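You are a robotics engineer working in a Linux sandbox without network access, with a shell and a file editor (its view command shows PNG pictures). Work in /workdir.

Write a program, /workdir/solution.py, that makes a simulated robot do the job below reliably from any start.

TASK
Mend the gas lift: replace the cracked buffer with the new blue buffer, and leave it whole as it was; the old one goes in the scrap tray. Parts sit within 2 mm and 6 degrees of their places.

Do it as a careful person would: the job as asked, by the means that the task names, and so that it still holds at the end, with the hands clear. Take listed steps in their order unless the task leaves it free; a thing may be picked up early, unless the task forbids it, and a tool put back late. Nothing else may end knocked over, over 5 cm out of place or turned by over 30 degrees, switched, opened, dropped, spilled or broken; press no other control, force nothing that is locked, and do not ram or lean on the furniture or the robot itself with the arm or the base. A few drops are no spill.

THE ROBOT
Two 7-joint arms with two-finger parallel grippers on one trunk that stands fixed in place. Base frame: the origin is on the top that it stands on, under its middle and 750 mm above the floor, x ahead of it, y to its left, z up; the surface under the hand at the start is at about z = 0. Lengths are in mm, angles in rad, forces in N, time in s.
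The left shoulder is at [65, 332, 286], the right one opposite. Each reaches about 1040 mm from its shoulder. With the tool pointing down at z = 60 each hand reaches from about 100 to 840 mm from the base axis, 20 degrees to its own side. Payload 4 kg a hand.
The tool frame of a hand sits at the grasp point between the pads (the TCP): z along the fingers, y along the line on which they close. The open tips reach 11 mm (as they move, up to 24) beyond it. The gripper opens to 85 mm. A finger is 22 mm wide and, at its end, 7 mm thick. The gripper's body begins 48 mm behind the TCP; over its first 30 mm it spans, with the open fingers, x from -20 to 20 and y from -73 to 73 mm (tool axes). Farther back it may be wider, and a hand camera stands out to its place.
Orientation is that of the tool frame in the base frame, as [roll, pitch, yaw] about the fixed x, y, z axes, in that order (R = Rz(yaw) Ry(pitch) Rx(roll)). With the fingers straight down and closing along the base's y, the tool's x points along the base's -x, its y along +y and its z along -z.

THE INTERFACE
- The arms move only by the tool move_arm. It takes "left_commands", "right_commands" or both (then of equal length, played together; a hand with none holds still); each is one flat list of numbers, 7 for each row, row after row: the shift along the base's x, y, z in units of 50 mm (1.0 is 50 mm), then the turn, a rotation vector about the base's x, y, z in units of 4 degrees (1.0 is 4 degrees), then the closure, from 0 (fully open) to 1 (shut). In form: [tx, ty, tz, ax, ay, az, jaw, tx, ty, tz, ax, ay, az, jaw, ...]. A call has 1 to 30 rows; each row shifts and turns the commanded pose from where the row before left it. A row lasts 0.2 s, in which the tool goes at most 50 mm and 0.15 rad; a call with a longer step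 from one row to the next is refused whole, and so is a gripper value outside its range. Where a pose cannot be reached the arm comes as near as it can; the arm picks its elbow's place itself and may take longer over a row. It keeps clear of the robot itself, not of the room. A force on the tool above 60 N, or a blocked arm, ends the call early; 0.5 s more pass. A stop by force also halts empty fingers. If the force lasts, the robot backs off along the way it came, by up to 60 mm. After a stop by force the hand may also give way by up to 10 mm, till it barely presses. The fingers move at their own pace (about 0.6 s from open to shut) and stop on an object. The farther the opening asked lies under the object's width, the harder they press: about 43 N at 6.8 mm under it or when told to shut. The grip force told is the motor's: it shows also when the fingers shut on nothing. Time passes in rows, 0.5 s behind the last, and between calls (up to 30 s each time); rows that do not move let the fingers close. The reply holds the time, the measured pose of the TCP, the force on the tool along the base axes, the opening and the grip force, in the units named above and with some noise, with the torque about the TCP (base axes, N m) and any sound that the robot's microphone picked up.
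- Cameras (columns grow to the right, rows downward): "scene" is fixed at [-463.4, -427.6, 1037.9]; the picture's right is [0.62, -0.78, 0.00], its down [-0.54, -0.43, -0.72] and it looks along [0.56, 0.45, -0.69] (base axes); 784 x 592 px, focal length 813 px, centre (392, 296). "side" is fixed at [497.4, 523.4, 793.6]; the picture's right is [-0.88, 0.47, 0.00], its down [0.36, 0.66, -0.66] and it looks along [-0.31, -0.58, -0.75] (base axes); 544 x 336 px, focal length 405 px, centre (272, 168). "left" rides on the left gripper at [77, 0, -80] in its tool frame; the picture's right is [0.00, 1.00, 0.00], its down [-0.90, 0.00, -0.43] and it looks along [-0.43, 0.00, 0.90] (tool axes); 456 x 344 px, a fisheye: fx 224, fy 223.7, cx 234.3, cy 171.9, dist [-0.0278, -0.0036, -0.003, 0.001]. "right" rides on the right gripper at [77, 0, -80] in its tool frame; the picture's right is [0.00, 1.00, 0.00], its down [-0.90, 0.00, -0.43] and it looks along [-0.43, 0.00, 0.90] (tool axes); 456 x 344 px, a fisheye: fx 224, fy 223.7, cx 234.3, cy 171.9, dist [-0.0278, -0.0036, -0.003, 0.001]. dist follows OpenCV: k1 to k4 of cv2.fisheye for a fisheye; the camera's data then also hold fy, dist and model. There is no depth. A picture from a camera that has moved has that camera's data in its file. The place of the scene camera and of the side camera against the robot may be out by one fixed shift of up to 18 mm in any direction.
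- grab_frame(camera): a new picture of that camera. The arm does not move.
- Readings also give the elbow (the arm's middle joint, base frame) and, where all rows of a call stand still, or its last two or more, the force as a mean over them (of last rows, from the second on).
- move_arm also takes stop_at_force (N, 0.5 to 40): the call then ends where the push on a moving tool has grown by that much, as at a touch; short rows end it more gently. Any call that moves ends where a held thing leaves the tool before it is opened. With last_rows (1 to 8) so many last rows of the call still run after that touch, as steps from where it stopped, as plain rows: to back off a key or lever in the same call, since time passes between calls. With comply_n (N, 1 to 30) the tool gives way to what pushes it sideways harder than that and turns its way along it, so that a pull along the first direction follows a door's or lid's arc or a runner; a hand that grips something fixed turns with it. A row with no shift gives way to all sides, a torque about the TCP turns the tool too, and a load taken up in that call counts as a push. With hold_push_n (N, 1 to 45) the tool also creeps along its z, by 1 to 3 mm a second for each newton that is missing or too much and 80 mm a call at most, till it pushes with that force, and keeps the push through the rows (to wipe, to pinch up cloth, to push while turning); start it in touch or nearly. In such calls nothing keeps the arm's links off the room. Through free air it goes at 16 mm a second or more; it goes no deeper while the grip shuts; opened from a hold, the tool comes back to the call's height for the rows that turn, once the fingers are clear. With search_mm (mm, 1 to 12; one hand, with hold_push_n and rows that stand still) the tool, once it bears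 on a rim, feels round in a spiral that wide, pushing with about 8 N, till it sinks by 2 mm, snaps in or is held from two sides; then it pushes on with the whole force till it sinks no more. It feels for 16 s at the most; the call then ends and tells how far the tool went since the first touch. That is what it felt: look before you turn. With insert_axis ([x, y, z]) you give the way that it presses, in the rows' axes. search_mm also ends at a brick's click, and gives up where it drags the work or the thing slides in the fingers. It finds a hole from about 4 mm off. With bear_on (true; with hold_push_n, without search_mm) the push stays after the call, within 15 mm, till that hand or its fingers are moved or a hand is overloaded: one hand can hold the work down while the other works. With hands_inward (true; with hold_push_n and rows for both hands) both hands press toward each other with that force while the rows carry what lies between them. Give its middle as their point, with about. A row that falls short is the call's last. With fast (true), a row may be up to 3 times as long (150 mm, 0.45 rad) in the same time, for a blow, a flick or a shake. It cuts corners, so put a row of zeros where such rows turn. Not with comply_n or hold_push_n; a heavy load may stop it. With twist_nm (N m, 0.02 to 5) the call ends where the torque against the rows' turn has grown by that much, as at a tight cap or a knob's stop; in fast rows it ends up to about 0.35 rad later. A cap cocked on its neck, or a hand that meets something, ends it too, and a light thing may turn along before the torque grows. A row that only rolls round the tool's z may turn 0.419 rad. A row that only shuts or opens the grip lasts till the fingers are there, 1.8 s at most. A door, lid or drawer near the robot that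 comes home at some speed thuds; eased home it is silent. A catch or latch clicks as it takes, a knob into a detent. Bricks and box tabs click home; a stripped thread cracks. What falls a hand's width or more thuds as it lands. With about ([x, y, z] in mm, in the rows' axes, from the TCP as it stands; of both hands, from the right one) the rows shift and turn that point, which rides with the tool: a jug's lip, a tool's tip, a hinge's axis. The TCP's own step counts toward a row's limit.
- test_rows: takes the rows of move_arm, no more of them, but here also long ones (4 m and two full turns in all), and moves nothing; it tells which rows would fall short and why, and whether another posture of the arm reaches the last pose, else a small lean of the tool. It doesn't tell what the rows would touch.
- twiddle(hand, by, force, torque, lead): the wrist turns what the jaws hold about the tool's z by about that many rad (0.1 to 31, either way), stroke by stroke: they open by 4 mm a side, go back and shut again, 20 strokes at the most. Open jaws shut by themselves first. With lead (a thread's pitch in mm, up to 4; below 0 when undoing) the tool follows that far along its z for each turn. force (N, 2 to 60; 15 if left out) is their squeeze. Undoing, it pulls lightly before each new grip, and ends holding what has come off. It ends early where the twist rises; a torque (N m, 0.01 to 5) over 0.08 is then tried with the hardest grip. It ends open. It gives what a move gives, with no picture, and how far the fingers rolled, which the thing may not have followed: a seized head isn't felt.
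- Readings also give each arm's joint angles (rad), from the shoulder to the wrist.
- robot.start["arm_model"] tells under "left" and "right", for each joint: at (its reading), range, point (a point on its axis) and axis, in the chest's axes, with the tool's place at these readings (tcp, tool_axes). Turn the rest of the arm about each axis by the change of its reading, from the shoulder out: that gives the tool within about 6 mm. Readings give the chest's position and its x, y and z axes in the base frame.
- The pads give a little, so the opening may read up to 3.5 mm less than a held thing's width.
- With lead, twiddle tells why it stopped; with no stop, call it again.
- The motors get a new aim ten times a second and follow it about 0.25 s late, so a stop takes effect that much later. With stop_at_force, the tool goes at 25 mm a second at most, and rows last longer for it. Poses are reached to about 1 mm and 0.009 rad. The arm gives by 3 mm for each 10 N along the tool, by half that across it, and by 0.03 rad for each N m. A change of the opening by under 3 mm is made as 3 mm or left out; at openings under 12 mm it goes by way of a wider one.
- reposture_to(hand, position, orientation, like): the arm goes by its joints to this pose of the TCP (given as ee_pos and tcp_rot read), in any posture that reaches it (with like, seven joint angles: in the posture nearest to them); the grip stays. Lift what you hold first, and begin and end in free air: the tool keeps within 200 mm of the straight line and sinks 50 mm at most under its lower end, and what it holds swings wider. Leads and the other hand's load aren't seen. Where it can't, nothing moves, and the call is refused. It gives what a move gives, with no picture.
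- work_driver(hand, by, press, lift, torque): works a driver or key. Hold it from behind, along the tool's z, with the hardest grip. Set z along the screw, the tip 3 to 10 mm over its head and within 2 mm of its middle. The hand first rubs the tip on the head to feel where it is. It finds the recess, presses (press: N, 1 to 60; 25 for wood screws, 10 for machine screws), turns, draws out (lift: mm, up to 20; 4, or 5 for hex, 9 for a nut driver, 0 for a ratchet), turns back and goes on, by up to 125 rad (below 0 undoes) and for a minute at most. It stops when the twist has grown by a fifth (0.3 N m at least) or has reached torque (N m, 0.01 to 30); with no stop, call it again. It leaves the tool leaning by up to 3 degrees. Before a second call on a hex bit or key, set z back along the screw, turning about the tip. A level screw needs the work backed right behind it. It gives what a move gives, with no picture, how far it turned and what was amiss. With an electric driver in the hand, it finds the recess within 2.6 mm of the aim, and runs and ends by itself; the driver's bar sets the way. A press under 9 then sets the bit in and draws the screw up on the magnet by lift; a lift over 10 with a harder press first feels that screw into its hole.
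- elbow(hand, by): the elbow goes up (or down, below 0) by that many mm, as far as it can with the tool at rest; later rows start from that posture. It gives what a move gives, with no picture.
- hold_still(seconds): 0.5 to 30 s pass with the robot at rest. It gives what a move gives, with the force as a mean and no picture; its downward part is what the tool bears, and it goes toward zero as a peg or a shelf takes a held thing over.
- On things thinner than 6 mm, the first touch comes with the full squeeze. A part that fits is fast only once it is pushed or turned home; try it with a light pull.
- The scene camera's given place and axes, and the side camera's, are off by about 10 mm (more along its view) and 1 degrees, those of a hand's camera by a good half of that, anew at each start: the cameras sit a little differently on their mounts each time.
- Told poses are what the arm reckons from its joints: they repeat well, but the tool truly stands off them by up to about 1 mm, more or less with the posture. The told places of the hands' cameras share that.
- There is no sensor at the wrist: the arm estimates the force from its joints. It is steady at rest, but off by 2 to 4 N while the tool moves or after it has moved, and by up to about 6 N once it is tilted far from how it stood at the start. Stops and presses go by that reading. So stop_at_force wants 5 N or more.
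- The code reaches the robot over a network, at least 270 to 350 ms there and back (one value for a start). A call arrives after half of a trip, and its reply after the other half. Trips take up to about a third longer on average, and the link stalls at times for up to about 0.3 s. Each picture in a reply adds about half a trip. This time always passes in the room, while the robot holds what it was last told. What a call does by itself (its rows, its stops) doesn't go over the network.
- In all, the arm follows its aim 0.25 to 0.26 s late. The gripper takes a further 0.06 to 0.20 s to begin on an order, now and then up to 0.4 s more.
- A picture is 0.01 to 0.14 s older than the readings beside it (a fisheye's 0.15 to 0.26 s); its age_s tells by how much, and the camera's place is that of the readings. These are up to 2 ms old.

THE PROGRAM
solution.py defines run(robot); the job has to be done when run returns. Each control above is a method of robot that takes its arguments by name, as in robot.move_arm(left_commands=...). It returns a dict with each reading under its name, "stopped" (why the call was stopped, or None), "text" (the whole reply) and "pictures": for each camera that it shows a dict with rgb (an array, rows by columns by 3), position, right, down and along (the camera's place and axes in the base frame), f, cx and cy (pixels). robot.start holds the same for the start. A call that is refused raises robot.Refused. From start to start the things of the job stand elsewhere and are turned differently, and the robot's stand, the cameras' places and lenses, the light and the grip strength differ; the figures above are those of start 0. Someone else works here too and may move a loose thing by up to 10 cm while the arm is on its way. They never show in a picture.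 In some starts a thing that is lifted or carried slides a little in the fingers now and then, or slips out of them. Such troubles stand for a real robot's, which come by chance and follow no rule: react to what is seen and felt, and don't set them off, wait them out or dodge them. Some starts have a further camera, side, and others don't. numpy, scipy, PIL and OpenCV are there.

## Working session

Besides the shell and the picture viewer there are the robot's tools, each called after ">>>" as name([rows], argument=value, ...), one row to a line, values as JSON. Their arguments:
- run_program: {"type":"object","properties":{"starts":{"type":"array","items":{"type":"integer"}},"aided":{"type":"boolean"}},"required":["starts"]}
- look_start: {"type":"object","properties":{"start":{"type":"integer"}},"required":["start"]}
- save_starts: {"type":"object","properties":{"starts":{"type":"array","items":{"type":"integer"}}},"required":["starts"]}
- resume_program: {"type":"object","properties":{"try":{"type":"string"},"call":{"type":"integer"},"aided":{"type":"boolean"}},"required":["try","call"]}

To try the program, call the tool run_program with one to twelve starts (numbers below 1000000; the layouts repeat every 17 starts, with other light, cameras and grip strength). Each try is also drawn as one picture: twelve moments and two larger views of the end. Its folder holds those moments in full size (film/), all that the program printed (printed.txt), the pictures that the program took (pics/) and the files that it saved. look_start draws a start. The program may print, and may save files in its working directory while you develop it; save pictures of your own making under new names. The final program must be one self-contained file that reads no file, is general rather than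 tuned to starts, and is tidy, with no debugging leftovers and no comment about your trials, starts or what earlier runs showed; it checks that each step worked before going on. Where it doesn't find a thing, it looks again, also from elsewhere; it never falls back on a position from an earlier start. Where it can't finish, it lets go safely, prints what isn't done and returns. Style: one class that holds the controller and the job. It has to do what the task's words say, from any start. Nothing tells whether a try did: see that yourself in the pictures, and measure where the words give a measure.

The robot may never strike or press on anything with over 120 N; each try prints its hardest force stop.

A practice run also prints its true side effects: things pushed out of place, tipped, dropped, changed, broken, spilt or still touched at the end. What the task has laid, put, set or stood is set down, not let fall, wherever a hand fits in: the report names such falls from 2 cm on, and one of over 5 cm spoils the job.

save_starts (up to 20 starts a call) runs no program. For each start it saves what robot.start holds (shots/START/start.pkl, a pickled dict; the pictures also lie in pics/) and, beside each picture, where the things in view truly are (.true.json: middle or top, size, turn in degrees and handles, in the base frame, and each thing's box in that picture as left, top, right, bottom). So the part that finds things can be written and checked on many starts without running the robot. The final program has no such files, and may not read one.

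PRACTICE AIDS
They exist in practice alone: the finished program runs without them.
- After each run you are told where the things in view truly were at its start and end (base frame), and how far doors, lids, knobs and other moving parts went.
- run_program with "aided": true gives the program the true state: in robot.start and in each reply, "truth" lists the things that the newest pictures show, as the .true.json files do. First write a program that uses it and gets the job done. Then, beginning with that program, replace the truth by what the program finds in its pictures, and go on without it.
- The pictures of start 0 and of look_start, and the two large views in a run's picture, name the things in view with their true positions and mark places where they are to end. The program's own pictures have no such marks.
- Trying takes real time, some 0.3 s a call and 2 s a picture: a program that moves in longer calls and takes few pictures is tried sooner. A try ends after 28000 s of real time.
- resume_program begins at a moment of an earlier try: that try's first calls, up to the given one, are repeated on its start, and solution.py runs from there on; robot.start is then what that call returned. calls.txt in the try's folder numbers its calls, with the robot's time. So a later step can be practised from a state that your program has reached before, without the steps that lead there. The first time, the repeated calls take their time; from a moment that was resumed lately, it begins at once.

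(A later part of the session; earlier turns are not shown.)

```bash
cd /workdir && wc -l core.py && sed -n 1,420p core.py
```

```text
1405 core.py
"""Mend a gas lift: strip it, swap its cracked buffer for the blue one and build it up again.

One arm does the job. A pose is (x, y, z, yaw, lean): fingers down, turned about the vertical and
leaning about the line on which they close. Lengths are in mm, angles in rad, forces in N.
"""
import re
from types import SimpleNamespace

import cv2
import numpy as np
from scipy.optimize import least_squares
from scipy.spatial.transform import Rotation

UP = np.array([0., 0., 1.])
RISE = np.array([0., 0., 1., 0., 0.])

FULL_OPENING = 85.
FINGER = 24.                    # fingertips beyond the tool point
UPPER_ARM, FOREARM = 421., 314.
WRIST = 309.5                   # wrist behind the tool point
REACH = 258., 718.              # easy range of the distance from shoulder to wrist
GIVE = .55                      # by which the arm yields to a steady push, per newton
HAND = np.array([               # spheres round the hand, in the tool frame: x, y, z, radius
    [82, 0, -88, 36], [0, 45, -55, 32], [0, -45, -55, 32], [0, 0, -110, 50], [50, 25, -148, 36], [50, -25, -148, 36],
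    [0, 0, -170, 50], [0, 0, -240, 52], [0, 0, -310, 65]], float)
CAMERA = np.array([77., 0., -80.])
FINGER_ROW = 195                # the fingers show below this row of a hand camera's picture

ROD_TOP = 209.
PLATE_TOP = 14.
BOARD_TOP = 9.
PEG_SEAT, PEG_TOP = 18., 25.
TRAY_FLOOR, TRAY_RIM = 4., 30.
HOVER = 28.                     # gap under a part, or under the fingertips, when looking
CRUISE = 260., 355.             # range of heights for crossing the table
FLAT_LEAN = .15                 # upright fingers ride over a washer that lies flat; their corners pinch it
PATIENCE = 40                   # steps spent on one part before giving up; a mishap counts as four

# From the top down: colour, radius, bore radius, height, seat on the rod, tool point above the underside,
# greatest lean of the tool.
PARTS = {
    'cap': ('red', 10., 0., 14., 199., 26.5, .45),
    'top washer': ('steel', 13., 5., 2., 196., 20.5, .15),
    'tube': ('black', 25., 0., 127., 65., 127., .3),
    'upper washer': ('steel', 13., 5., 2., 188., 20.3, .15),
    'bearing': ('brass', 11., 5., 6., 182., 25.5, .15),
    'lower washer': ('steel', 13., 5., 2., 180., 19.5, .15),
    'cracked buffer': ('brown', 11., 4.5, 18., 162., 28., .45),
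    'new buffer': ('blue', 11., 4.5, 18., 162., 28., .45),
}

METALS = 'steel', 'brass'
TABLE_TOP = 117, 137, 120       # its red, green and blue in white light

# Ranges of hue, saturation and value.
COLOURS = {
    'yellow': ((35, 58), (.47, 1), (.3, 1)),
    'wood': ((28, 58), (.17, .47), (.45, 1)),
    'green': ((80, 170), (.08, .5), (.25, 1)),
    'red': ((-15, 13), (.33, 1), (.18, 1)),
    'blue': ((200, 240), (.42, 1), (.2, 1)),
    'brown': ((16, 36), (.3, .7), (.1, .6)),
    'brass': ((15, 60), (.15, 1), (.25, 1)),
    'steel': ((-60, 300), (0, .17), (.22, 1)),
    'black': ((-60, 300), (0, .5), (0, .33)),
}


def heading(angle):
    return np.stack([np.cos(angle), np.sin(angle)], -1)


def spin(angle):
    return np.array([[np.cos(angle), -np.sin(angle)], [np.sin(angle), np.cos(angle)]])


def at_height(xy, z):
    xy = np.asarray(xy, float)
    return np.concatenate([xy, np.broadcast_to(z, xy.shape[:-1])[..., None]], -1)


def grid(centre, span, step):
    steps = np.arange(-span, span + step / 2, step)
    return np.asarray(centre, float)[:2] + np.stack(np.meshgrid(steps, steps, indexing='ij'), -1)


def beyond(slab, xy):
    """How far points lie outside the outline of the stand's plate, the board or the tray."""
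    return (abs((xy - slab.pose[:2]) @ spin(slab.pose[2])) - slab.half).max(-1)


def distances(free):
    """For each cell of a 5 mm grid, the distance to the nearest one that isn't free."""
    return 5 * cv2.distanceTransform(np.pad(np.uint8(free), 1), cv2.DIST_L2, 5)[1:-1, 1:-1]


def tool_axes(pose):
    return Rotation.from_euler('ZY', pose[3:5]).as_matrix() * [-1, 1, -1]


def colour_cast(picture):
    """A camera's gains for red, green and blue, judged by the green table top."""
    rgb = np.float32(picture['rgb'])
    hue, saturation, value = cv2.split(cv2.cvtColor(rgb / 255, cv2.COLOR_RGB2HSV))
    gains = np.median(rgb[(hue > 70) & (hue < 190) & (saturation > .07) & (value > .25)], 0) / TABLE_TOP
    return np.float32(gains / gains.mean())


def as_view(picture, cast):
    return SimpleNamespace(
        rgb=np.float32(picture['rgb']) / cast, eye=np.array(picture['position'], float),
        axes=np.array([picture[axis] for axis in ('right', 'down', 'along')], float).T,
        focal=np.array([picture['f'], picture.get('fy', picture['f'])]),
        middle=np.array([picture['cx'], picture['cy']]),
        dist=picture['dist'] if picture.get('model') == 'fisheye' else None)


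def remounted(view, mount):
    """The view with its camera shifted and turned in its own axes."""
    return SimpleNamespace(**{**vars(view), 'eye': view.eye + view.axes @ mount[:3],
                              'axes': view.axes @ Rotation.from_rotvec(mount[3:6]).as_matrix()})


def project(view, points):
    local = (points - view.eye) @ view.axes
    radius = np.hypot(local[..., 0], local[..., 1]) + 1e-9
    angle = np.minimum(np.arctan2(radius, local[..., 2]), 1.4)
    spread = np.tan(angle) if view.dist is None else angle * np.polyval([*view.dist[::-1], 1], angle ** 2)
    return view.middle + view.focal * local[..., :2] * (spread / radius)[..., None]


def clear_line(eye, point, obstacles):
    """By how much a line of sight passes the nearest of some upright cylinders."""
    way, offsets = (eye - point)[:2], obstacles[:, :2] - point[:2]
    under_top = (obstacles[:, 3] - point[2]) / (eye[2] - point[2])
    along = np.minimum(offsets @ way / (way @ way + 1e-9), under_top).clip(0, 1)
    return (np.linalg.norm(along[:, None] * way - offsets, axis=1) - obstacles[:, 2]).min()


def sample(image, pixels, how=cv2.INTER_CUBIC):
    pixels = pixels.astype(np.float32)
    return cv2.remap(image, pixels[..., 0], pixels[..., 1], how)


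def coloured(view, colour):
    smooth = cv2.GaussianBlur(np.minimum(view.rgb / 255, 1), (0, 0), .7)
    hsv = cv2.cvtColor(smooth, cv2.COLOR_RGB2HSV)
    hsv[..., 0] = (hsv[..., 0] + 60) % 360 - 60
    low, high = np.array(COLOURS[colour]).T
    return ((hsv >= low) & (hsv <= high)).all(-1).astype(np.float32)


def tinted(view, weights):
    return cv2.GaussianBlur(view.rgb @ np.float32(weights), (0, 0), .6)


def colour_share(view, colour, pixels):
    return sample(coloured(view, colour), pixels, cv2.INTER_LINEAR).mean()


def shows_balls(view, face):
    """Whether the pixels round a face show the bearing's seven pale balls in their brass cage."""
    red, _, blue = sample(view.rgb, face).mean(0).T
    return abs(np.fft.rfft((red - blue) / (red + blue + 1))[7]) / len(red) > .02


def colour_map(views, colour, points):
    """For each point, the share of the views that see it in this colour."""
    votes = seen = 0
    for view in views:
        pixels = project(view, points)
        votes = votes + sample(coloured(view, colour), pixels, cv2.INTER_LINEAR)
        seen = seen + sample(np.float32(view.rgb.max(-1) > 45), pixels, cv2.INTER_LINEAR)
    return np.float32(votes / np.maximum(seen, 1))


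def find_square(views, thing):
    """Rough (x, y, turn) of a flat square of one colour anywhere on the table, and a score up to 1."""
    cells = grid((350, 0), 760, 4)
    shares = colour_map(views, thing.colour, at_height(cells, thing.top))
    best = -1, None
    for turn in np.radians(np.arange(0, 90, 5)):
        outside = abs(grid((0, 0), 180, 4) @ spin(turn)).max(-1) - thing.half.mean()
        inside, around = outside < -4, (outside > 6) & (outside < 26)
        kernel = np.float32(inside / inside.sum() - around / around.sum())
        scores = cv2.filter2D(shares, -1, kernel, borderType=cv2.BORDER_CONSTANT)
        if scores.max() > best[0]:
            best = scores.max(), np.r_[cells.reshape(-1, 2)[scores.argmax()], turn]
    return best[1], best[0]


def traced(view, points, outward):
    """Pixels of points on level rims, and the rims' outward normals in the picture."""
    pixels, ahead = project(view, np.array([points, points + .1 * np.cross(UP, outward)]))
    normals = (ahead - pixels)[..., ::-1] * [-1, 1]
    return pixels, normals / np.linalg.norm(normals, axis=-1, keepdims=True)


def silhouette(view, rim, outward, bottom, top):
    facing = ((view.eye[:2] - rim) * outward).sum(1) > 0
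    return traced(view, at_height(rim, np.where(facing, bottom, top)), at_height(outward, 0))


def slab_outline(view, pose, half, top):
    sides = np.repeat(heading(np.arange(4) * np.pi / 2), 24, 0)
    along = np.tile(np.linspace(-.92, .92, 24), 4)[:, None] * sides @ spin(np.pi / 2)
    turn = spin(pose[2]).T
    return silhouette(view, pose[:2] + (sides + along) * half @ turn, sides @ turn, 0, top)


def round_outline(view, xy, radius, bottom, top):
    outward = heading(np.linspace(0, 2 * np.pi, 60, endpoint=False))
    return silhouette(view, xy + radius * outward, outward, bottom, top)


def find_edges(field, pixels, normals, reach):
    """Where the field falls most steeply along each normal, whether clearly so, and whether in view."""
    steps = np.arange(-reach - 1, reach + 1.01, .25)
    profile = sample(field, pixels[:, None] + steps[:, None] * normals[:, None])
    fall = profile[:, :-8] - profile[:, 8:]
    strength = fall.max(1)
    near_peak = abs(np.arange(fall.shape[1]) - fall.argmax(1)[:, None]) <= 6
    weight = np.maximum(fall - .6 * strength[:, None], 0) * near_peak
    offset = weight @ steps[4:-4] / (weight.sum(1) + 1e-9)
    half = np.array(field.shape[::-1]) / 2
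    in_view = (abs(pixels - half) < half - 5).all(1) & (np.linalg.norm(pixels - half, axis=1) < .92 * half[0])
    clear = strength > max(12, .4 * np.percentile(strength, 80))
    return pixels + offset[:, None] * normals, clear & in_view, in_view


def fit_outlines(fields, outlines, guess, spread, reaches):
    """Parameters that lay outlines(parameters) on the fields' edges, and the share of points that fit."""
    guess, spread = np.array(guess, float), np.array(spread, float)
    step = np.zeros(len(guess))
    for reach in reaches:
        lines = outlines(guess + step * spread)
        found = [find_edges(field, *line, reach) for field, line in zip(fields, lines)]
        targets, clear, in_view = (np.concatenate(column) for column in zip(*found))
        normals = np.concatenate([line[1] for line in lines])

        def misses(trial):
            pixels = np.concatenate([line[0] for line in outlines(guess + trial * spread)])
            return np.r_[((pixels - targets) * normals).sum(1)[clear], .3 * trial]

        result = least_squares(misses, step, loss='cauchy', f_scale=max(.4, reach / 8), max_nfev=12)
        step = result.x
    fitting = (abs(result.fun[:clear.sum()]) < 1).sum()
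    return guess + step * spread, fitting / max(in_view.sum(), len(in_view) / 2)


def rim_scores(view, centres, rims):
    """How well edges in the picture follow level circles (radius, height, all round?) about each centre."""
    image = cv2.GaussianBlur(view.rgb, (0, 0), .5)
    middle = centres.mean(0)
    points, outward = [], []
    for radius, height, all_round in rims:
        ways = at_height(heading(np.linspace(0, 2 * np.pi, 48 if radius > 6 else 24, endpoint=False)), 0)
        ways = ways[all_round | (ways @ (view.eye - middle) > radius)]
        points.append(radius * ways + height * UP)
        outward.append(ways)
    points = np.concatenate(points)
    normals = traced(view, middle + points, np.concatenate(outward))[1]
    pixels = project(view, centres[:, None] + points)
    across, along = (np.linalg.norm(sample(image, pixels + way) - sample(image, pixels - way), axis=-1)
                     for way in (.7 * normals, .7 * normals[:, ::-1] * [-1, 1]))
    return ((across - along) / (across + along + 20)).mean(1)


def match_rims(view, xy, z, rims, span):
    """The best place within span of xy for a round thing whose underside is at z, and its score."""
    for reach, step in ((span, .75), (.8, .2)):
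        centres = at_height(grid(xy, reach, step).reshape(-1, 2), z)
        scores = rim_scores(view, centres, rims)
        xy = centres[scores.argmax(), :2]
    return xy, scores.max()


def find_circles(view, radius, z):
    """The dozen likeliest places in a view for a level circle at this height."""
    cells = grid(view.eye, 360, 1.5)
    plan = sample(view.rgb, project(view, at_height(cells, z)))
    slope = np.gradient(plan, axis=0) + 1j * np.gradient(plan, axis=1)
    edges = (slope ** 2).sum(-1) / ((abs(slope) ** 2).sum(-1) + 60)
    offsets = grid((0, 0), 30, 1.5) @ [1, 1j]
    ring = np.exp(-((abs(offsets) - radius) / 1.3) ** 2 + 2j * np.angle(offsets))
    scores = cv2.filter2D(edges.real, -1, ring.real) + cv2.filter2D(edges.imag, -1, ring.imag)
    return peaks(cells, scores, 0)


def find_blobs(view, part):
    """The dozen likeliest places in a view for a patch of a part's colour and size."""
    cells, size = grid(view.eye, 360, 2), np.sqrt(part.radius * part.height / 2)
    pixels = project(view, at_height(cells, 5 + size))
    plan = sample(coloured(view, part.colour), pixels, cv2.INTER_LINEAR) * (pixels[..., 1] < FINGER_ROW)
    return peaks(cells, cv2.GaussianBlur(plan, (0, 0), .25 * size) - cv2.GaussianBlur(plan, (0, 0), .9 * size), .2)


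def peaks(cells, scores, least):
    highest = (scores == cv2.dilate(scores, np.ones((13, 13)))) & (scores > least)
    return cells[highest][np.argsort(-scores[highest])[:12]]


def unit(vectors):
    return vectors / (np.linalg.norm(vectors, axis=-1, keepdims=True) + 1e-9)


def tipped(tip, toward):
    """The axis of a thing that is tipped from upright toward a heading."""
    return at_height(np.sin(tip)[..., None] * heading(toward), np.cos(tip))


def depth(part, axis):
    """How far the lowest point of a part lies under its middle."""
    return part.height / 2 * abs(axis[..., 2]) + part.radius * np.linalg.norm(axis[..., :2], axis=-1)


def shape_scores(view, mask, part, middles, axes, margin):
    """For each pose of a cylinder, by how much a mask is fuller just inside its outline than just outside."""
    around = np.r_[np.linspace(.1, 3.04, 9), np.linspace(3.24, 6.18, 9), [0] * 7, [np.pi] * 7][:, None]
    along = np.r_[[1] * 9, [-1] * 9, np.tile(np.linspace(-.8, .8, 7), 2)][:, None]
    middles, axes = middles[:, None], axes[:, None]
    rays = unit(middles - view.eye)
    side = unit(np.cross(rays, axes))
    ahead, across = np.cross(side, rays), np.cross(side, axes)
    flatness = (ahead * across).sum(-1, keepdims=True)
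    rims = part.radius * (np.cos(around) * side + np.sin(around) * np.sign(flatness) * across)
    outward = margin * unit(np.cos(around) * (abs(flatness) + .01) * side + np.sin(around) * ahead)
    points = middles + rims + part.height / 2 * along * axes
    inside, outside = (sample(mask, project(view, points + way), cv2.INTER_LINEAR) for way in (-outward, outward))
    return (inside - outside).mean(1)


def fit_shape(views, part, xy, ground, tips):
    """The score, middle and axis of a coloured part that rests on ground(xy) near xy, within a range of tips."""
    random = np.random.default_rng(0)
    masks = [cv2.GaussianBlur(coloured(view, part.colour), (0, 0), .8) for view in views]
    size = max(part.radius, part.height / 3)
    poses = np.r_[xy, np.mean(tips), 0] + random.uniform(-1, 1, (5000, 4)) * [size, size, .2, np.pi]
    for scale in np.geomspace(1, .06, 9):
        poses[:, 2] = poses[:, 2].clip(*tips)
        axes = tipped(poses[:, 2], poses[:, 3])
        lowest = poses[:, :2] - part.height / 2 * axes[:, :2] * (poses[:, 2:3] < 1.55)
        middles = at_height(poses[:, :2], ground(lowest) + depth(part, axes))
        margin = part.radius * max(.3 * scale, .1)
        scores = np.mean([shape_scores(*seen, part, middles, axes, margin) for seen in zip(views, masks)], 0)
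        best = np.argsort(-scores)[:60]
        poses = np.repeat(poses[best], 25, 0) + random.normal(0, scale, (1500, 4)) * [.2 * size, .2 * size, .3, .4]
    return scores[best[0]], middles[best[0]], axes[best[0]]


def openness(view, part, middle, axis):
    """Above 1 if the end that an axis points to is the open one. The cap's has a dark hole, the tube's a white bush."""
    side = unit(np.cross(axis, middle - view.eye))
    ways = heading(np.linspace(0, 2 * np.pi, 24)) @ [side, np.cross(axis, side)]
    radii = np.linspace(1, part.radius - 3.5, 10)[:, None, None]
    shades = sample(view.rgb.max(-1), project(view, middle + part.height / 2 * axis + radii * ways))
    if part.name == 'tube':
        return np.median(shades[-3:]) / (1.1 * max(TABLE_TOP))
    darkest, usual = np.percentile(shades, (8, 60))
    return (usual + 10) / (1.3 * (darkest + 10))


class GasLiftRepair:
    """Drives one arm and its camera through the repair. A step that can't be done raises RuntimeError."""

    def __init__(self, robot):
        self.robot = robot
        self.reading = robot.start
        self.heard = []

        self.hand = self.shoulder = self.other_shoulder = self.untwisted = self.work_yaw = None
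        self.aim = self.axes = None             # the commanded pose and its tool axes
        self.home = None                        # a pose over the stand
        self.opening = FULL_OPENING
        self.held = None
        self.hang = FINGER                      # how far under the tool point the held part ends
        self.grip = None                        # its middle and axis in the tool frame, and its width
        self.random = np.random.default_rng(0)

        self.tool_in_camera = None
        self.mount = np.zeros(6)
        self.casts = {name: colour_cast(robot.start['pictures'][name]) for name in ('left', 'right', 'scene')}
        self.jaw_middles = [0.]
        self.views = []
        self.table = None

        self.stand = self.slab('stand', 'yellow', (1, 0, -1), (70, 70), 12., PLATE_TOP)
        self.board = self.slab('peg board', 'wood', (1, -.7, -.3), (97.5, 97.5), BOARD_TOP, BOARD_TOP)
        self.tray = self.slab('scrap tray', 'red', (1, -1, 0), (55, 55), 20., TRAY_FLOOR)
        self.slabs = self.stand, self.board, self.tray
        self.rod = None
        self.pegs, self.pins = [], []           # pegs take washers; pins are only in the way
        self.parts = [self.part(name, *details) for name, details in PARTS.items()]
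        (self.cap, _, self.tube, self.greasy_washer, self.bearing, self.lower_washer,
         self.old_buffer, self.new_buffer) = self.parts
        self.pair = self.stacked(self.bearing, self.lower_washer)       # the washer gives the better grip
        self.parts[4:6] = [self.pair]

    @staticmethod
    def slab(name, colour, tint, half, top, floor):
        """A flat thing whose outline shows at the height top, and on whose floor parts can rest."""
        return SimpleNamespace(name=name, colour=colour, tint=tint, half=np.array(half, float), top=top, floor=floor,
                               pose=None)

    @staticmethod
    def part(name, colour, radius, bore, height, seat, hang, lean):
        underside, top = (2., 4.) if name == 'bearing' else (0., height)
        rims = [(radius, top, True)]
        if name != 'tube':
            rims.append((radius, underside, False))
        if bore:
            rims.append((bore, top, True))
        ways = heading(np.linspace(0, 2 * np.pi, 24, endpoint=False))
        face = at_height(np.linspace(.6 * radius * ways, .85 * radius * ways, 3), top)
        return SimpleNamespace(name=name, colour=colour, radius=radius, bore=bore, height=height, seat=seat,
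                               hang=hang, lean=lean, rims=rims, face=face, site=None, axis=UP, leads=[], stray=False,
                               trim=0., effort=0)

    @staticmethod
    def stacked(rider, carrier):
```

```bash
cd /workdir && sed -n 420,900p core.py
```

```text
    def stacked(rider, carrier):
        """Two parts that are handled as one, by the lower of them."""
        rims = [(carrier.radius, z, False) for z in (0, carrier.height)]
        rims += [(radius, z + carrier.height, all_round) for radius, z, all_round in rider.rims]
        return SimpleNamespace(**{**vars(carrier), 'name': f'{rider.name} on the {carrier.name}', 'rims': rims,
                                  'colour': rider.colour, 'face': rider.face + carrier.height * UP,
                                  'height': carrier.height + rider.height})

    @staticmethod
    def site(base, xy, z, top=0., pinned=False):
        """A place for a part's underside, on base or on the table, with a top to clear; a pin's, if pinned."""
        spot = np.array(xy, float) if base is None else (xy - base.pose[:2]) @ spin(base.pose[2])
        return SimpleNamespace(base=base, spot=spot, z=z, top=top, pinned=pinned)

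    @staticmethod
    def where(site):
        return site.spot if site.base is None else site.base.pose[:2] + spin(site.base.pose[2]) @ site.spot

    def seat(self, part):
        return self.site(self.stand, self.where(self.rod), part.seat, ROD_TOP, True)

    def is_seat(self, site):
        return site is not None and site.pinned and site.base is self.stand

    @staticmethod
    def is_flat(part, site):
        return part.height < 3 and site.z < PEG_SEAT

    @staticmethod
    def is_tipped(part):
        return part.axis[2] < 1

    # The arm

    def read(self, name):
        return self.reading[f'{self.hand}_{name}']

    def use_arm(self, hand):
        self.hand = hand
        start = self.robot.start
        self.axes = self.measured_axes()
        self.aim = np.r_[self.read('ee_pos'), np.arctan2(-self.axes[0, 1], self.axes[1, 1]), 0.]
        self.shoulder = self.shoulder_of(hand)
        self.other_shoulder = self.shoulder_of('left' if hand == 'right' else 'right')
        away = self.aim[:2] - self.shoulder[:2]
        twist = np.sign(start['arm_model'][hand]['axis'][6][2]) * self.read('joint angles')[6]
        turned = self.aim[3] - np.arctan2(away[1], away[0]) - twist
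        self.untwisted = np.pi + 2 * np.pi * np.round((turned - np.pi) / (2 * np.pi))
        view = as_view(start['pictures'][hand], self.casts[hand])
        self.tool_in_camera = (start[f'{hand}_ee_pos'] - view.eye) @ view.axes

    def shoulder_of(self, hand):
        start = self.robot.start
        point = np.array(start['arm_model'][hand]['point'])
        return start['chest position'] + np.r_[point[0, :2], point[1, 2]] @ np.array(start['chest axes'])

    def rows(self, poses):
        rows, before, axes = [], self.aim, self.axes
        for pose in poses:
            turn = Rotation.from_matrix(tool_axes(pose) @ axes.T).as_rotvec()
            rows.append([*(pose - before)[:3] / 50, *np.degrees(turn) / 4, 1 - self.opening / FULL_OPENING])
            before, axes = pose, tool_axes(pose)
        return rows

    def command(self, rows):
        return {f'{self.hand}_commands': [float(value) for row in rows for value in row]}

    def reachable(self, poses):
        lengths = [np.linalg.norm(self.wrist(pose)) for pose in (self.aim, *self.steps(poses, 35))]
        if min(lengths) < min(REACH[0] - 13, lengths[0] - 1):
            return False
        text = self.robot.test_rows(**self.command(self.rows(poses)))['text']
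        if 'fall short' in text: self.dev('REFUSED', np.array(poses[-1]), len(poses), text[:420].replace('\n', ' / '))  #D
        return 'fall short' not in text

    def steps(self, goals, stride, start=None):
        poses = [self.aim if start is None else start]
        for goal in goals:
            change = goal - poses[-1]
            count = int(np.ceil(max(np.linalg.norm(change[:3]) / stride, np.linalg.norm(change[3:]) / .11, 1e-6)))
            poses.extend(np.linspace(poses[-1], goal, count + 1)[1:])
        return poses[1:]

    def drive(self, rows, **options):
        self.reading = self.robot.move_arm(**self.command(rows), **options)
        self.dev_text()  #D
        for line in self.reading['text'].splitlines():
            if line.startswith('heard'):
                self.heard += re.findall('pop|snap|thud', line)

    def play(self, poses, **options):
        """Goes through the poses, one a row. Tells whether the arm stopped on the way."""
        for first in range(0, len(poses), 30):
            chunk = poses[first:first + 30]
            self.drive(self.rows(chunk), **options)
            stopped = self.reading['stopped'] or 'out of reach' in self.reading['text']
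            if stopped:
                self.aim = min(chunk, key=self.distance_to).copy()
                self.follow_tool()
                self.aim[2] = self.read('ee_pos')[2]
            else:
                self.aim, self.axes = chunk[-1].copy(), tool_axes(chunk[-1])
            self.check_grip()
            if stopped:
                return True
        return False

    def measured_axes(self):
        return Rotation.from_euler('xyz', self.read('tcp_rot')).as_matrix()

    def distance_to(self, pose):
        return np.linalg.norm(pose[:3] - self.read('ee_pos')) + 100 * np.linalg.norm(tool_axes(pose) - self.measured_axes())

    def follow_tool(self):
        """Takes the measured pose as the commanded one where the two have parted."""
        place, measured = np.array(self.read('ee_pos')), self.measured_axes()
        self.aim[:3] = np.where(abs(place - self.aim[:3]) > .8, place, self.aim[:3])
        parted = Rotation.from_matrix(measured @ tool_axes(self.aim).T)
        self.axes = measured if parted.magnitude() > .015 else tool_axes(self.aim)
        if parted.magnitude() > .04:
            self.aim[3:] += parted.as_rotvec() @ np.c_[UP, measured[:, 1]]

    def check_grip(self):
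        if self.held is not None and self.read('width') < self.opening + 2:
            part, self.held, self.hang = self.held, None, FINGER
            part.stray = True
            raise RuntimeError(f'the {part.name} slipped out of the fingers')

    def move(self, *goals, stride=35.):
        """A move through free air that ends at rest. It is made up for once if it ends astray."""
        for way in (goals, goals[-1:]):
            if self.play(self.steps(way, stride) + [goals[-1]] * 3):
                raise RuntimeError(f"the arm stopped: {self.reading['stopped'] or 'out of reach'}")
            astray = np.linalg.norm(self.read('ee_pos') - self.aim[:3])
            self.follow_tool()
            if astray < 4:
                return
            self.dev('ASTRAY', self.aim - goals[-1])  #D
        raise RuntimeError('the arm did not get to where it was sent')

    def feel_down(self, lowest, expected):
        """Sinks till it touches, and tells whether it did. At an unexpected height a touch has to come twice."""
        last = np.inf
        while self.aim[2] > lowest + .6:
            heights = [self.aim[2]]
            while heights[-1] > lowest:
                close = any(z - 3 < heights[-1] < z + 7 for z in (*expected, last))
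                heights.append(max(lowest, heights[-1] - (1. if close else 4.)))
            poses = [self.aim + (z - self.aim[2]) * RISE for z in heights[1:]]
            if not self.play(poses + poses[-1:], stop_at_force=7):
                break
            self.dev('touch', self.aim[2] - np.array(expected))  #D
            if any(abs(self.aim[2] - z) < 1 for z in (*expected, last)):
                return True
            last = self.aim[2]
        return False

    def press(self, force, **options):
        """Pushes straight down with a steady force."""
        self.drive(self.rows([self.aim] * (2 if options else 10)), hold_push_n=force, **options)
        self.aim[:3] = self.read('ee_pos') - (0 if options else GIVE * force) * UP
        self.axes = self.measured_axes()
        self.check_grip()

    def set_jaws(self, *openings):
        self.drive([[0] * 6 + [1 - opening / FULL_OPENING] for opening in openings])
        self.opening = openings[-1]
        if self.reading['stopped']:
            self.follow_tool()

    def route(self, start, goal, hang):
        """Up, across and down, as high as the things on the way need and the arm's length allows."""
        distance, leaning = np.linalg.norm((goal - start)[:2]), max(abs(start[4]), abs(goal[4])) > .5
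        if distance < 25 and abs(goal - start)[3:].max() < .2:
            return [goal]
        line, things = np.linspace(start, goal, 7), self.obstacles()
        near = np.linalg.norm(line[:, None, :2] - things[:, :2], axis=-1).min(0) < things[:, 2] + 135
        height = max(start[2], goal[2], CRUISE[0] * (distance > 200 or leaning), *(things[near, 3] + hang + 20))
        for pose in line:
            pose[2] = min(height, CRUISE[1])
            while pose[2] > min(start[2], goal[2]) + 5 and not leaning and (
                    self.overreach(pose) > max(self.overreach(pose - 5 * RISE), 4)):
                pose[2] -= 5
        return [*line, goal]

    def can_travel(self, goal):
        return self.reachable(self.route(self.aim, goal, self.hang))

    def travel(self, goal, gently=False):
        if not self.can_travel(goal):
            raise RuntimeError('a place is out of reach')
        way = self.route(self.aim, goal, self.hang)
        if gently and way[:-1]:
            self.move(*way[:-1])
            way = way[-1:]
        self.move(*way, stride=12 if gently else 35)

    # Choosing how to stand

    def wrist(self, pose):
        return pose[:3] - WRIST * tool_axes(pose)[:, 2] - self.shoulder

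    def overreach(self, pose):
        """By about how far a pose lies outside the easy range of the elbow and of the wrist's bend."""
        wrist = self.wrist(pose)
        length = np.linalg.norm(wrist)
        cosine = (length ** 2 + FOREARM ** 2 - UPPER_ARM ** 2) / (2 * length * FOREARM)
        forearm_rise = np.arcsin(wrist[2] / length) - np.arccos(np.clip(cosine, -1, 1))
        bend = forearm_rise + pose[4] * np.cos(pose[3] - np.arctan2(wrist[1], wrist[0]))
        return max(REACH[0] - length, length - REACH[1], 200 * (bend - .38), 0)

    def obstacles(self, but=None):
        """Upright cylinders (x, y, radius, top) that the hand has to keep clear of."""
        things = [[*self.stand.pose[:2], 17 if self.tube.site and not self.tube.site.pinned else 27, ROD_TOP + 4],
                  [*self.stand.pose[:2], 23, 50]]
        things += [[*self.where(peg), 7, PEG_TOP] for peg in self.pegs + self.pins]
        for part in self.loose_parts():
            ends = (-.4, 0, .4) if self.is_tipped(part) else (0,)
            things += [[*self.where(part.site) + end * part.height * part.axis[:2], part.radius,
                        part.site.z + 2 * depth(part, part.axis) + 2] for end in ends if part is not but]
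        return np.array(things)

    def loose_parts(self):
        return [part for part in self.parts if part.site and not self.is_seat(part.site)]

    def strain(self, pose, rise=0.):
        """A cost for working from a pose up to rise above it: zero if it is in easy reach."""
        wrist = self.wrist(pose)
        twist = pose[3] - np.arctan2(wrist[1], wrist[0]) - self.untwisted
        cost = .4 * max(self.overreach(pose), self.overreach(pose + rise * RISE)) + 20 * max(abs(twist) - 2.45, 0)
        return cost + .15 * max(205 - np.linalg.norm((wrist + self.shoulder - self.other_shoulder)[:2]), 0)

    def crowding(self, pose, opening, obstacles, floor=0.):
        """A cost for how near the hand comes to things that rise above a floor: zero if it has room."""
        fingers = [[x, side * (opening / 2 + y), z, radius] for x in (-6, 6) for side in (-1, 1)
                   for y, z, radius in ((0, 18, 7), (4, 18, 7), (8, 0, 10))]
        spheres = np.r_[HAND, fingers]
        centres = pose[:3] + spheres[:, :3] @ tool_axes(pose).T
        xy, z, radii = centres[:, :2], centres[:, 2], spheres[:, 3]
        beside = np.c_[np.linalg.norm(xy[:, None] - obstacles[:, :2], axis=-1) - obstacles[:, 2],
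                       beyond(self.stand, xy), beyond(self.board, xy), abs(beyond(self.tray, xy) + 1) - 1]
        tops = np.r_[obstacles[:, 3], PLATE_TOP, BOARD_TOP, TRAY_RIM]
        above = z[:, None] - tops
        gaps = np.hypot(np.maximum(beside, 0), np.maximum(above, 0)) + np.minimum(np.maximum(beside, above), 0)
        gaps = np.r_[gaps[:, tops > floor].min(1, initial=99) - radii, (z - floor - radii)[:len(HAND)]]
        if self.table:
            gaps = np.r_[gaps, (self.headroom(xy) + .5 * z - radii)[z - radii < CRUISE[0]]]
        return .5 * max(6 - gaps.min(), 0)

    def grasp_pose(self, part, yaw, lean):
        """The pose that grips a part where it is. The fingers' low corner is as low whatever the lean."""
        site, slope = part.site, abs(np.sin(lean)) + 1e-9
        if self.is_tipped(part):
            waist = max(depth(part, part.axis), 10)
            inside = min(11, (waist - 2 - 4 * np.cos(lean)) / slope)
            behind = min(13, (waist - 2 - inside * slope) / np.cos(lean))
            offset = tool_axes([0, 0, 0, yaw, lean]) @ [np.sign(lean) * (inside - 11), 0, FINGER - behind]
            return np.r_[at_height(self.where(site), site.z + waist) - offset, yaw, lean]
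        hang, reach, inside = part.hang + part.trim, 18, min(11, .3 * max(part.height, 6) / slope)
        if self.is_flat(part, site):
            hang, reach, inside = FINGER - .4, FINGER, 1
        ahead = np.sign(lean) * (reach * slope - 11 + inside)
        height = site.z + hang - FINGER * (1 - np.cos(lean)) + 11 * slope
        return np.r_[self.where(site) + ahead * heading(yaw), height, yaw, lean]

    def middle(self, part):
        return at_height(self.where(part.site), part.site.z + depth(part, part.axis))

    def grip_at(self, part, pose):
        middle, axis = [self.middle(part) - pose[:3], part.axis] @ tool_axes(pose)
        return SimpleNamespace(middle=middle, axis=axis, width=part.height if abs(axis[1]) > .7 else 2 * part.radius)

    def put_pose(self, part, grip, site, yaw, lean):
        """The pose that rests a held part on a site."""
        axes = tool_axes([0, 0, 0, yaw, lean])
        return np.r_[at_height(self.where(site), site.z + depth(part, axes @ grip.axis)) - axes @ grip.middle, yaw, lean]

    def lift_at(self, part, site):
        """How far the hand hovers above its grasp at a site."""
        return 16. if self.is_flat(part, site) else max(site.top - site.z, min(part.height, 10)) + HOVER

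    @staticmethod
    def opening_for(width):
        return width + max(11, .4 * width)

    def easiest(self, part, site, width, poses, liked_yaw):
        """(cost, pose) of the two easiest of some poses for handling a part at a site."""
        obstacles = self.obstacles(part)
        obstacles = obstacles[np.linalg.norm(obstacles[:, :2] - self.where(site), axis=1) > 6 + 15 * (site.z > 50)]
        costs = [self.strain(pose, self.lift_at(part, site)) + .5 * abs(pose[3] - liked_yaw)
                 + self.crowding(pose, self.opening_for(width), obstacles, min(site.z, PLATE_TOP)) for pose in poses]
        return [(costs[index], poses[index]) for index in np.argsort(costs)[:2]]

    def yaws(self, step):
        return self.work_yaw + np.radians(np.arange(-300, 301, step))

    def holds(self, part):
        """The ways to hold a part, as (yaws to choose from, lean, further lean that turns it on the way)."""
        if self.held:
            return [([], self.aim[4], 0)]
        yaws = self.yaws(6 if part.stray else 12)
        if not self.is_tipped(part):
            least, most = FLAT_LEAN * self.is_flat(part, part.site), .6 if part.stray else part.lean
            return [(yaws, lean, 0) for lean in np.arange(-8, 9) * .075 if least - .01 < abs(lean) < most + .01]
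        choices, turn = [yaws], np.arccos(part.axis[2]).clip(1.2, 1.9) if part is self.tube else 1.25
        if part.axis[2] > -1:
            toward = np.arctan2(part.axis[1], part.axis[0])
            toward += np.round((self.work_yaw - toward) / np.pi) * np.pi
            choices = [toward + np.pi * (quarters / 2 + np.array([-2, 0]))
                       for quarters in ((0, 2) if part is self.tube else (0, 1, 2, 3))]
        leans = np.arange(-4, 3) * .15
        return [(yaws, *way) for yaws in choices for lean in leans
                for way in ((lean, 0), (lean, turn), (lean + turn, -turn))]

    def plan(self, part, targets):
        """The target, and the poses at both ends, of the easiest way to bring a part to one of the targets.

        A part that has fallen over is turned toward upright on the way, if there is room for that. One that has
        strayed may be graspable from some sides only, so each try comes from another side.
        """
        plans, sides = [], self.random.uniform(-1.5, 1.5, 2)
        pick_yaw, put_yaw = self.work_yaw + sides * [part.stray, self.is_tipped(part)]
        for yaws, lean, turn in self.holds(part):
            starts, grip = [(0, None)] * 2, self.grip
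            if not self.held:
                poses = [self.grasp_pose(part, yaw, lean) for yaw in yaws]
                grip = self.grip_at(part, poses[0])
                starts = self.easiest(part, part.site, grip.width, poses, pick_yaw)
            rise = (tool_axes([0, 0, 0, 0, lean + turn]) @ grip.axis)[2]
            quarters = round(np.arccos(np.clip(abs(rise) if part.bore else rise, -1, 1)) / (np.pi / 2))
            cost = 12 * quarters + 4 * (abs(lean) + abs(lean + turn))
            if turn and quarters >= round(np.arccos(part.axis[2]) / (np.pi / 2)) or starts[0][0] > 40:
                continue
            for target in targets:
                poses = [self.put_pose(part, grip, target, yaw, lean + turn) for yaw in self.yaws(12)]
                ends = self.easiest(part, target, grip.width, poses, put_yaw)
                plans += [(cost + first + second, target, start, end)
                          for (first, start), (second, end) in zip(starts, ends)]
        for cost, target, start, end in sorted(plans, key=lambda plan: plan[0])[:40]:
            way = [self.aim]
            if not self.held:
                above = start + self.lift_at(part, part.site) * RISE
                way = [*self.route(self.aim, above, FINGER), start, above]
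            hover = end + self.lift_at(part, target) * RISE
            if self.reachable([*way, *self.route(way[-1], hover, end[2] - target.z), end]):
                self.dev('plan', part.name, cost, start, end)  #D
                return target, start, end
        raise RuntimeError(f'there is no way to carry the {part.name}')

    # Seeing

    def look(self):
        view = as_view(self.robot.grab_frame(camera=self.hand)['pictures'][self.hand], self.casts[self.hand])
        self.dev_picture()  #D
        view.tool = view.eye + view.axes @ self.tool_in_camera
        return remounted(view, self.mount)

    def survey(self):
        """Finds the stand, the board and the tray roughly, from higher up if the first pictures don't do."""
        views = [as_view(self.robot.start['pictures'][name], cast) for name, cast in self.casts.items()]
        for attempt in range(2):
            scores = {}
            for thing in self.slabs:
                thing.pose, scores[thing.name] = find_square(views, thing)
            self.dev('survey', scores)  #D
            if min(scores.values()) > .45:
                return
            views = []
            for hand in ('left', 'right'):
                self.use_arm(hand)
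                self.move(np.r_[self.shoulder[0] + 330, .6 * self.shoulder[1], 480, self.aim[3], 0])
                views.append(self.look())
        raise RuntimeError(f'the {min(scores, key=scores.get)} was not found')

    def choose_arm(self):
        """Takes the arm with the most reach to spare, and puts the other one aside."""
        places = ((self.stand, 190, 0), (self.stand, 360, 0), (self.board, 40, 0), (self.tray, 35, 90))

        def spare(hand):
            lengths = [(np.linalg.norm(np.r_[thing.pose[:2], z + WRIST] - self.shoulder_of(hand)), allowance)
                       for thing, z, allowance in places]
            return min(min(length - REACH[0], REACH[1] - length) + allowance for length, allowance in lengths)

        idle, working = sorted(('left', 'right'), key=spare)
        self.dev('arm', working, spare(working), spare(idle))  #D
        pegs = self.board.pose[:2] + grid((0, 0), 60, 60).reshape(-1, 2)
        ends = np.r_[pegs, [self.stand.pose[:2], self.tray.pose[:2]]]
        self.use_arm(idle)
        self.fold_arm(np.linspace(self.shoulder_of(working)[:2], ends, 12).reshape(-1, 2))
        self.use_arm(working)

        def strain(yaw):
            poses = [np.r_[xy, 40, yaw, 0] for xy in pegs]
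            return (3 * self.strain(np.r_[self.stand.pose[:2], 200, yaw, 0]) + .05 * abs(yaw - self.aim[3]) + np.mean(
                [self.strain(pose) + self.crowding(pose, 36, self.obstacles(), BOARD_TOP) for pose in poses]))

        self.work_yaw = min(self.aim[3] + np.arange(-3.2, 3.3, .1), key=strain)

    def fold_arm(self, busy):
        """Draws the hand in to its shoulder, and swings it no farther than it takes to leave busy places free."""
        away = self.aim[:2] - self.shoulder[:2]
        bearing = np.arctan2(away[1], away[0])

        def folded(swing):
            return np.r_[self.shoulder[:2] + 165 * heading(bearing + swing), 440, self.aim[3] + swing, 0]

        def cost(swing):
            return max(250 - np.linalg.norm(busy - folded(swing)[:2], axis=1).min(), 0) / 30 + abs(swing)

        for swing in sorted(np.sign(self.shoulder[1]) * np.arange(0, 2.5, .1), key=cost):
            way = [folded(part) for part in np.linspace(0, swing, 6)]
            if self.reachable(way):
                self.dev('fold', swing, cost(swing), way[-1])  #D
                self.move(*way)
                return

    def calibrate(self):
        """Finds how the camera truly sits on the hand, by looking at the stand and the board from all sides."""
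        away = self.stand.pose[:2] - self.shoulder[:2]
        inward = np.sign(np.arctan2(away[1], away[0]) + self.untwisted - self.work_yaw)
        views = []
        for turn, ahead, z in ((0, 30, 340), (1, 40, 290), (2, 0, 265), (2, 65, 250), (1, 0, 265), (0, 65, 250),
                               (0, 0, 265)):
            yaw = self.work_yaw + inward * turn
            goal = np.r_[self.stand.pose[:2] + ahead * heading(yaw), z, yaw, 0]
            if self.can_travel(goal):
                self.travel(goal)
                views.append(self.look())
                if len(views) == 1:
                    self.stand.pose = find_square(views, self.stand)[0]
        if len(views) < 4:
            raise RuntimeError('the stand is out of reach')
        self.home = self.aim.copy()
        self.stand.pose, self.board.pose = (find_square(views, thing)[0] for thing in (self.stand, self.board))

        def outlines(values):
            lines = []
            for view in (remounted(view, values[:6]) for view in views):
                lines += [slab_outline(view, values[6:9], self.stand.half, self.stand.top),
                          slab_outline(view, values[9:12], values[12:14], self.board.top),
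                          round_outline(view, values[6:8] + values[14:], cap.radius, cap.seat, cap.seat + 13.5)]
            return lines

        cap = self.cap
        fields = [tinted(view, tint) for view in views for tint in (self.stand.tint, self.board.tint, (1, -1, 0))]
        guess = np.r_[np.zeros(6), self.stand.pose, self.board.pose, self.board.half, 0, 0]
        spread = [6] * 3 + [.012] * 3 + [10, 10, .1] * 2 + [3, 3, 1, 1]
        values, share = fit_outlines(fields, outlines, guess, spread, (20, 14, 10, 6, 3, 2))
        self.dev('calibration', len(views), share, values[:3], 1000 * values[3:6], values[6:])  #D
        if share < .5:
            raise RuntimeError('the stand and the board could not be measured')
        self.mount, self.stand.pose, self.board.pose, self.board.half = np.split(values[:14], [6, 9, 12])
        self.views = [remounted(view, self.mount) for view in views]
        self.track(self.stand, self.views[-1])
        rod = fit_outlines(fields[-1:], lambda xy: [round_outline(self.views[-1], xy, cap.radius, cap.seat,
                                                                  cap.seat + 13.5)], values[6:8], [3, 3], (4, 2))[0]
        self.rod = self.site(self.stand, rod, ROD_TOP)
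        self.dev('rod offset', self.rod.spot)  #D
        for part in self.parts[:-1]:
            part.site = self.seat(part)

    def track(self, thing, view):
        """Updates the pose of the stand, the board or the tray from a view. Tells whether it was seen."""
        if thing is self.tray:
            pose, score = find_square([view], thing)
            self.dev('track tray', pose, score)  #D
            if score > .55:
                thing.pose = pose
            return score > .55
        field, guess = tinted(view, thing.tint), thing.pose
        for attempt in range(2):
            pose, share = fit_outlines([field], lambda pose: [slab_outline(view, pose, thing.half, thing.top)],
                                       guess, [10, 10, .1], (10, 5, 2))
            self.dev('track', thing.name, pose - thing.pose, share)  #D
            if share > .4:
                thing.pose = pose
                return True
            guess = find_square([view], thing)[0]
            guess[2] += np.round((thing.pose[2] - guess[2]) / (np.pi / 2)) * np.pi / 2
        return False
```

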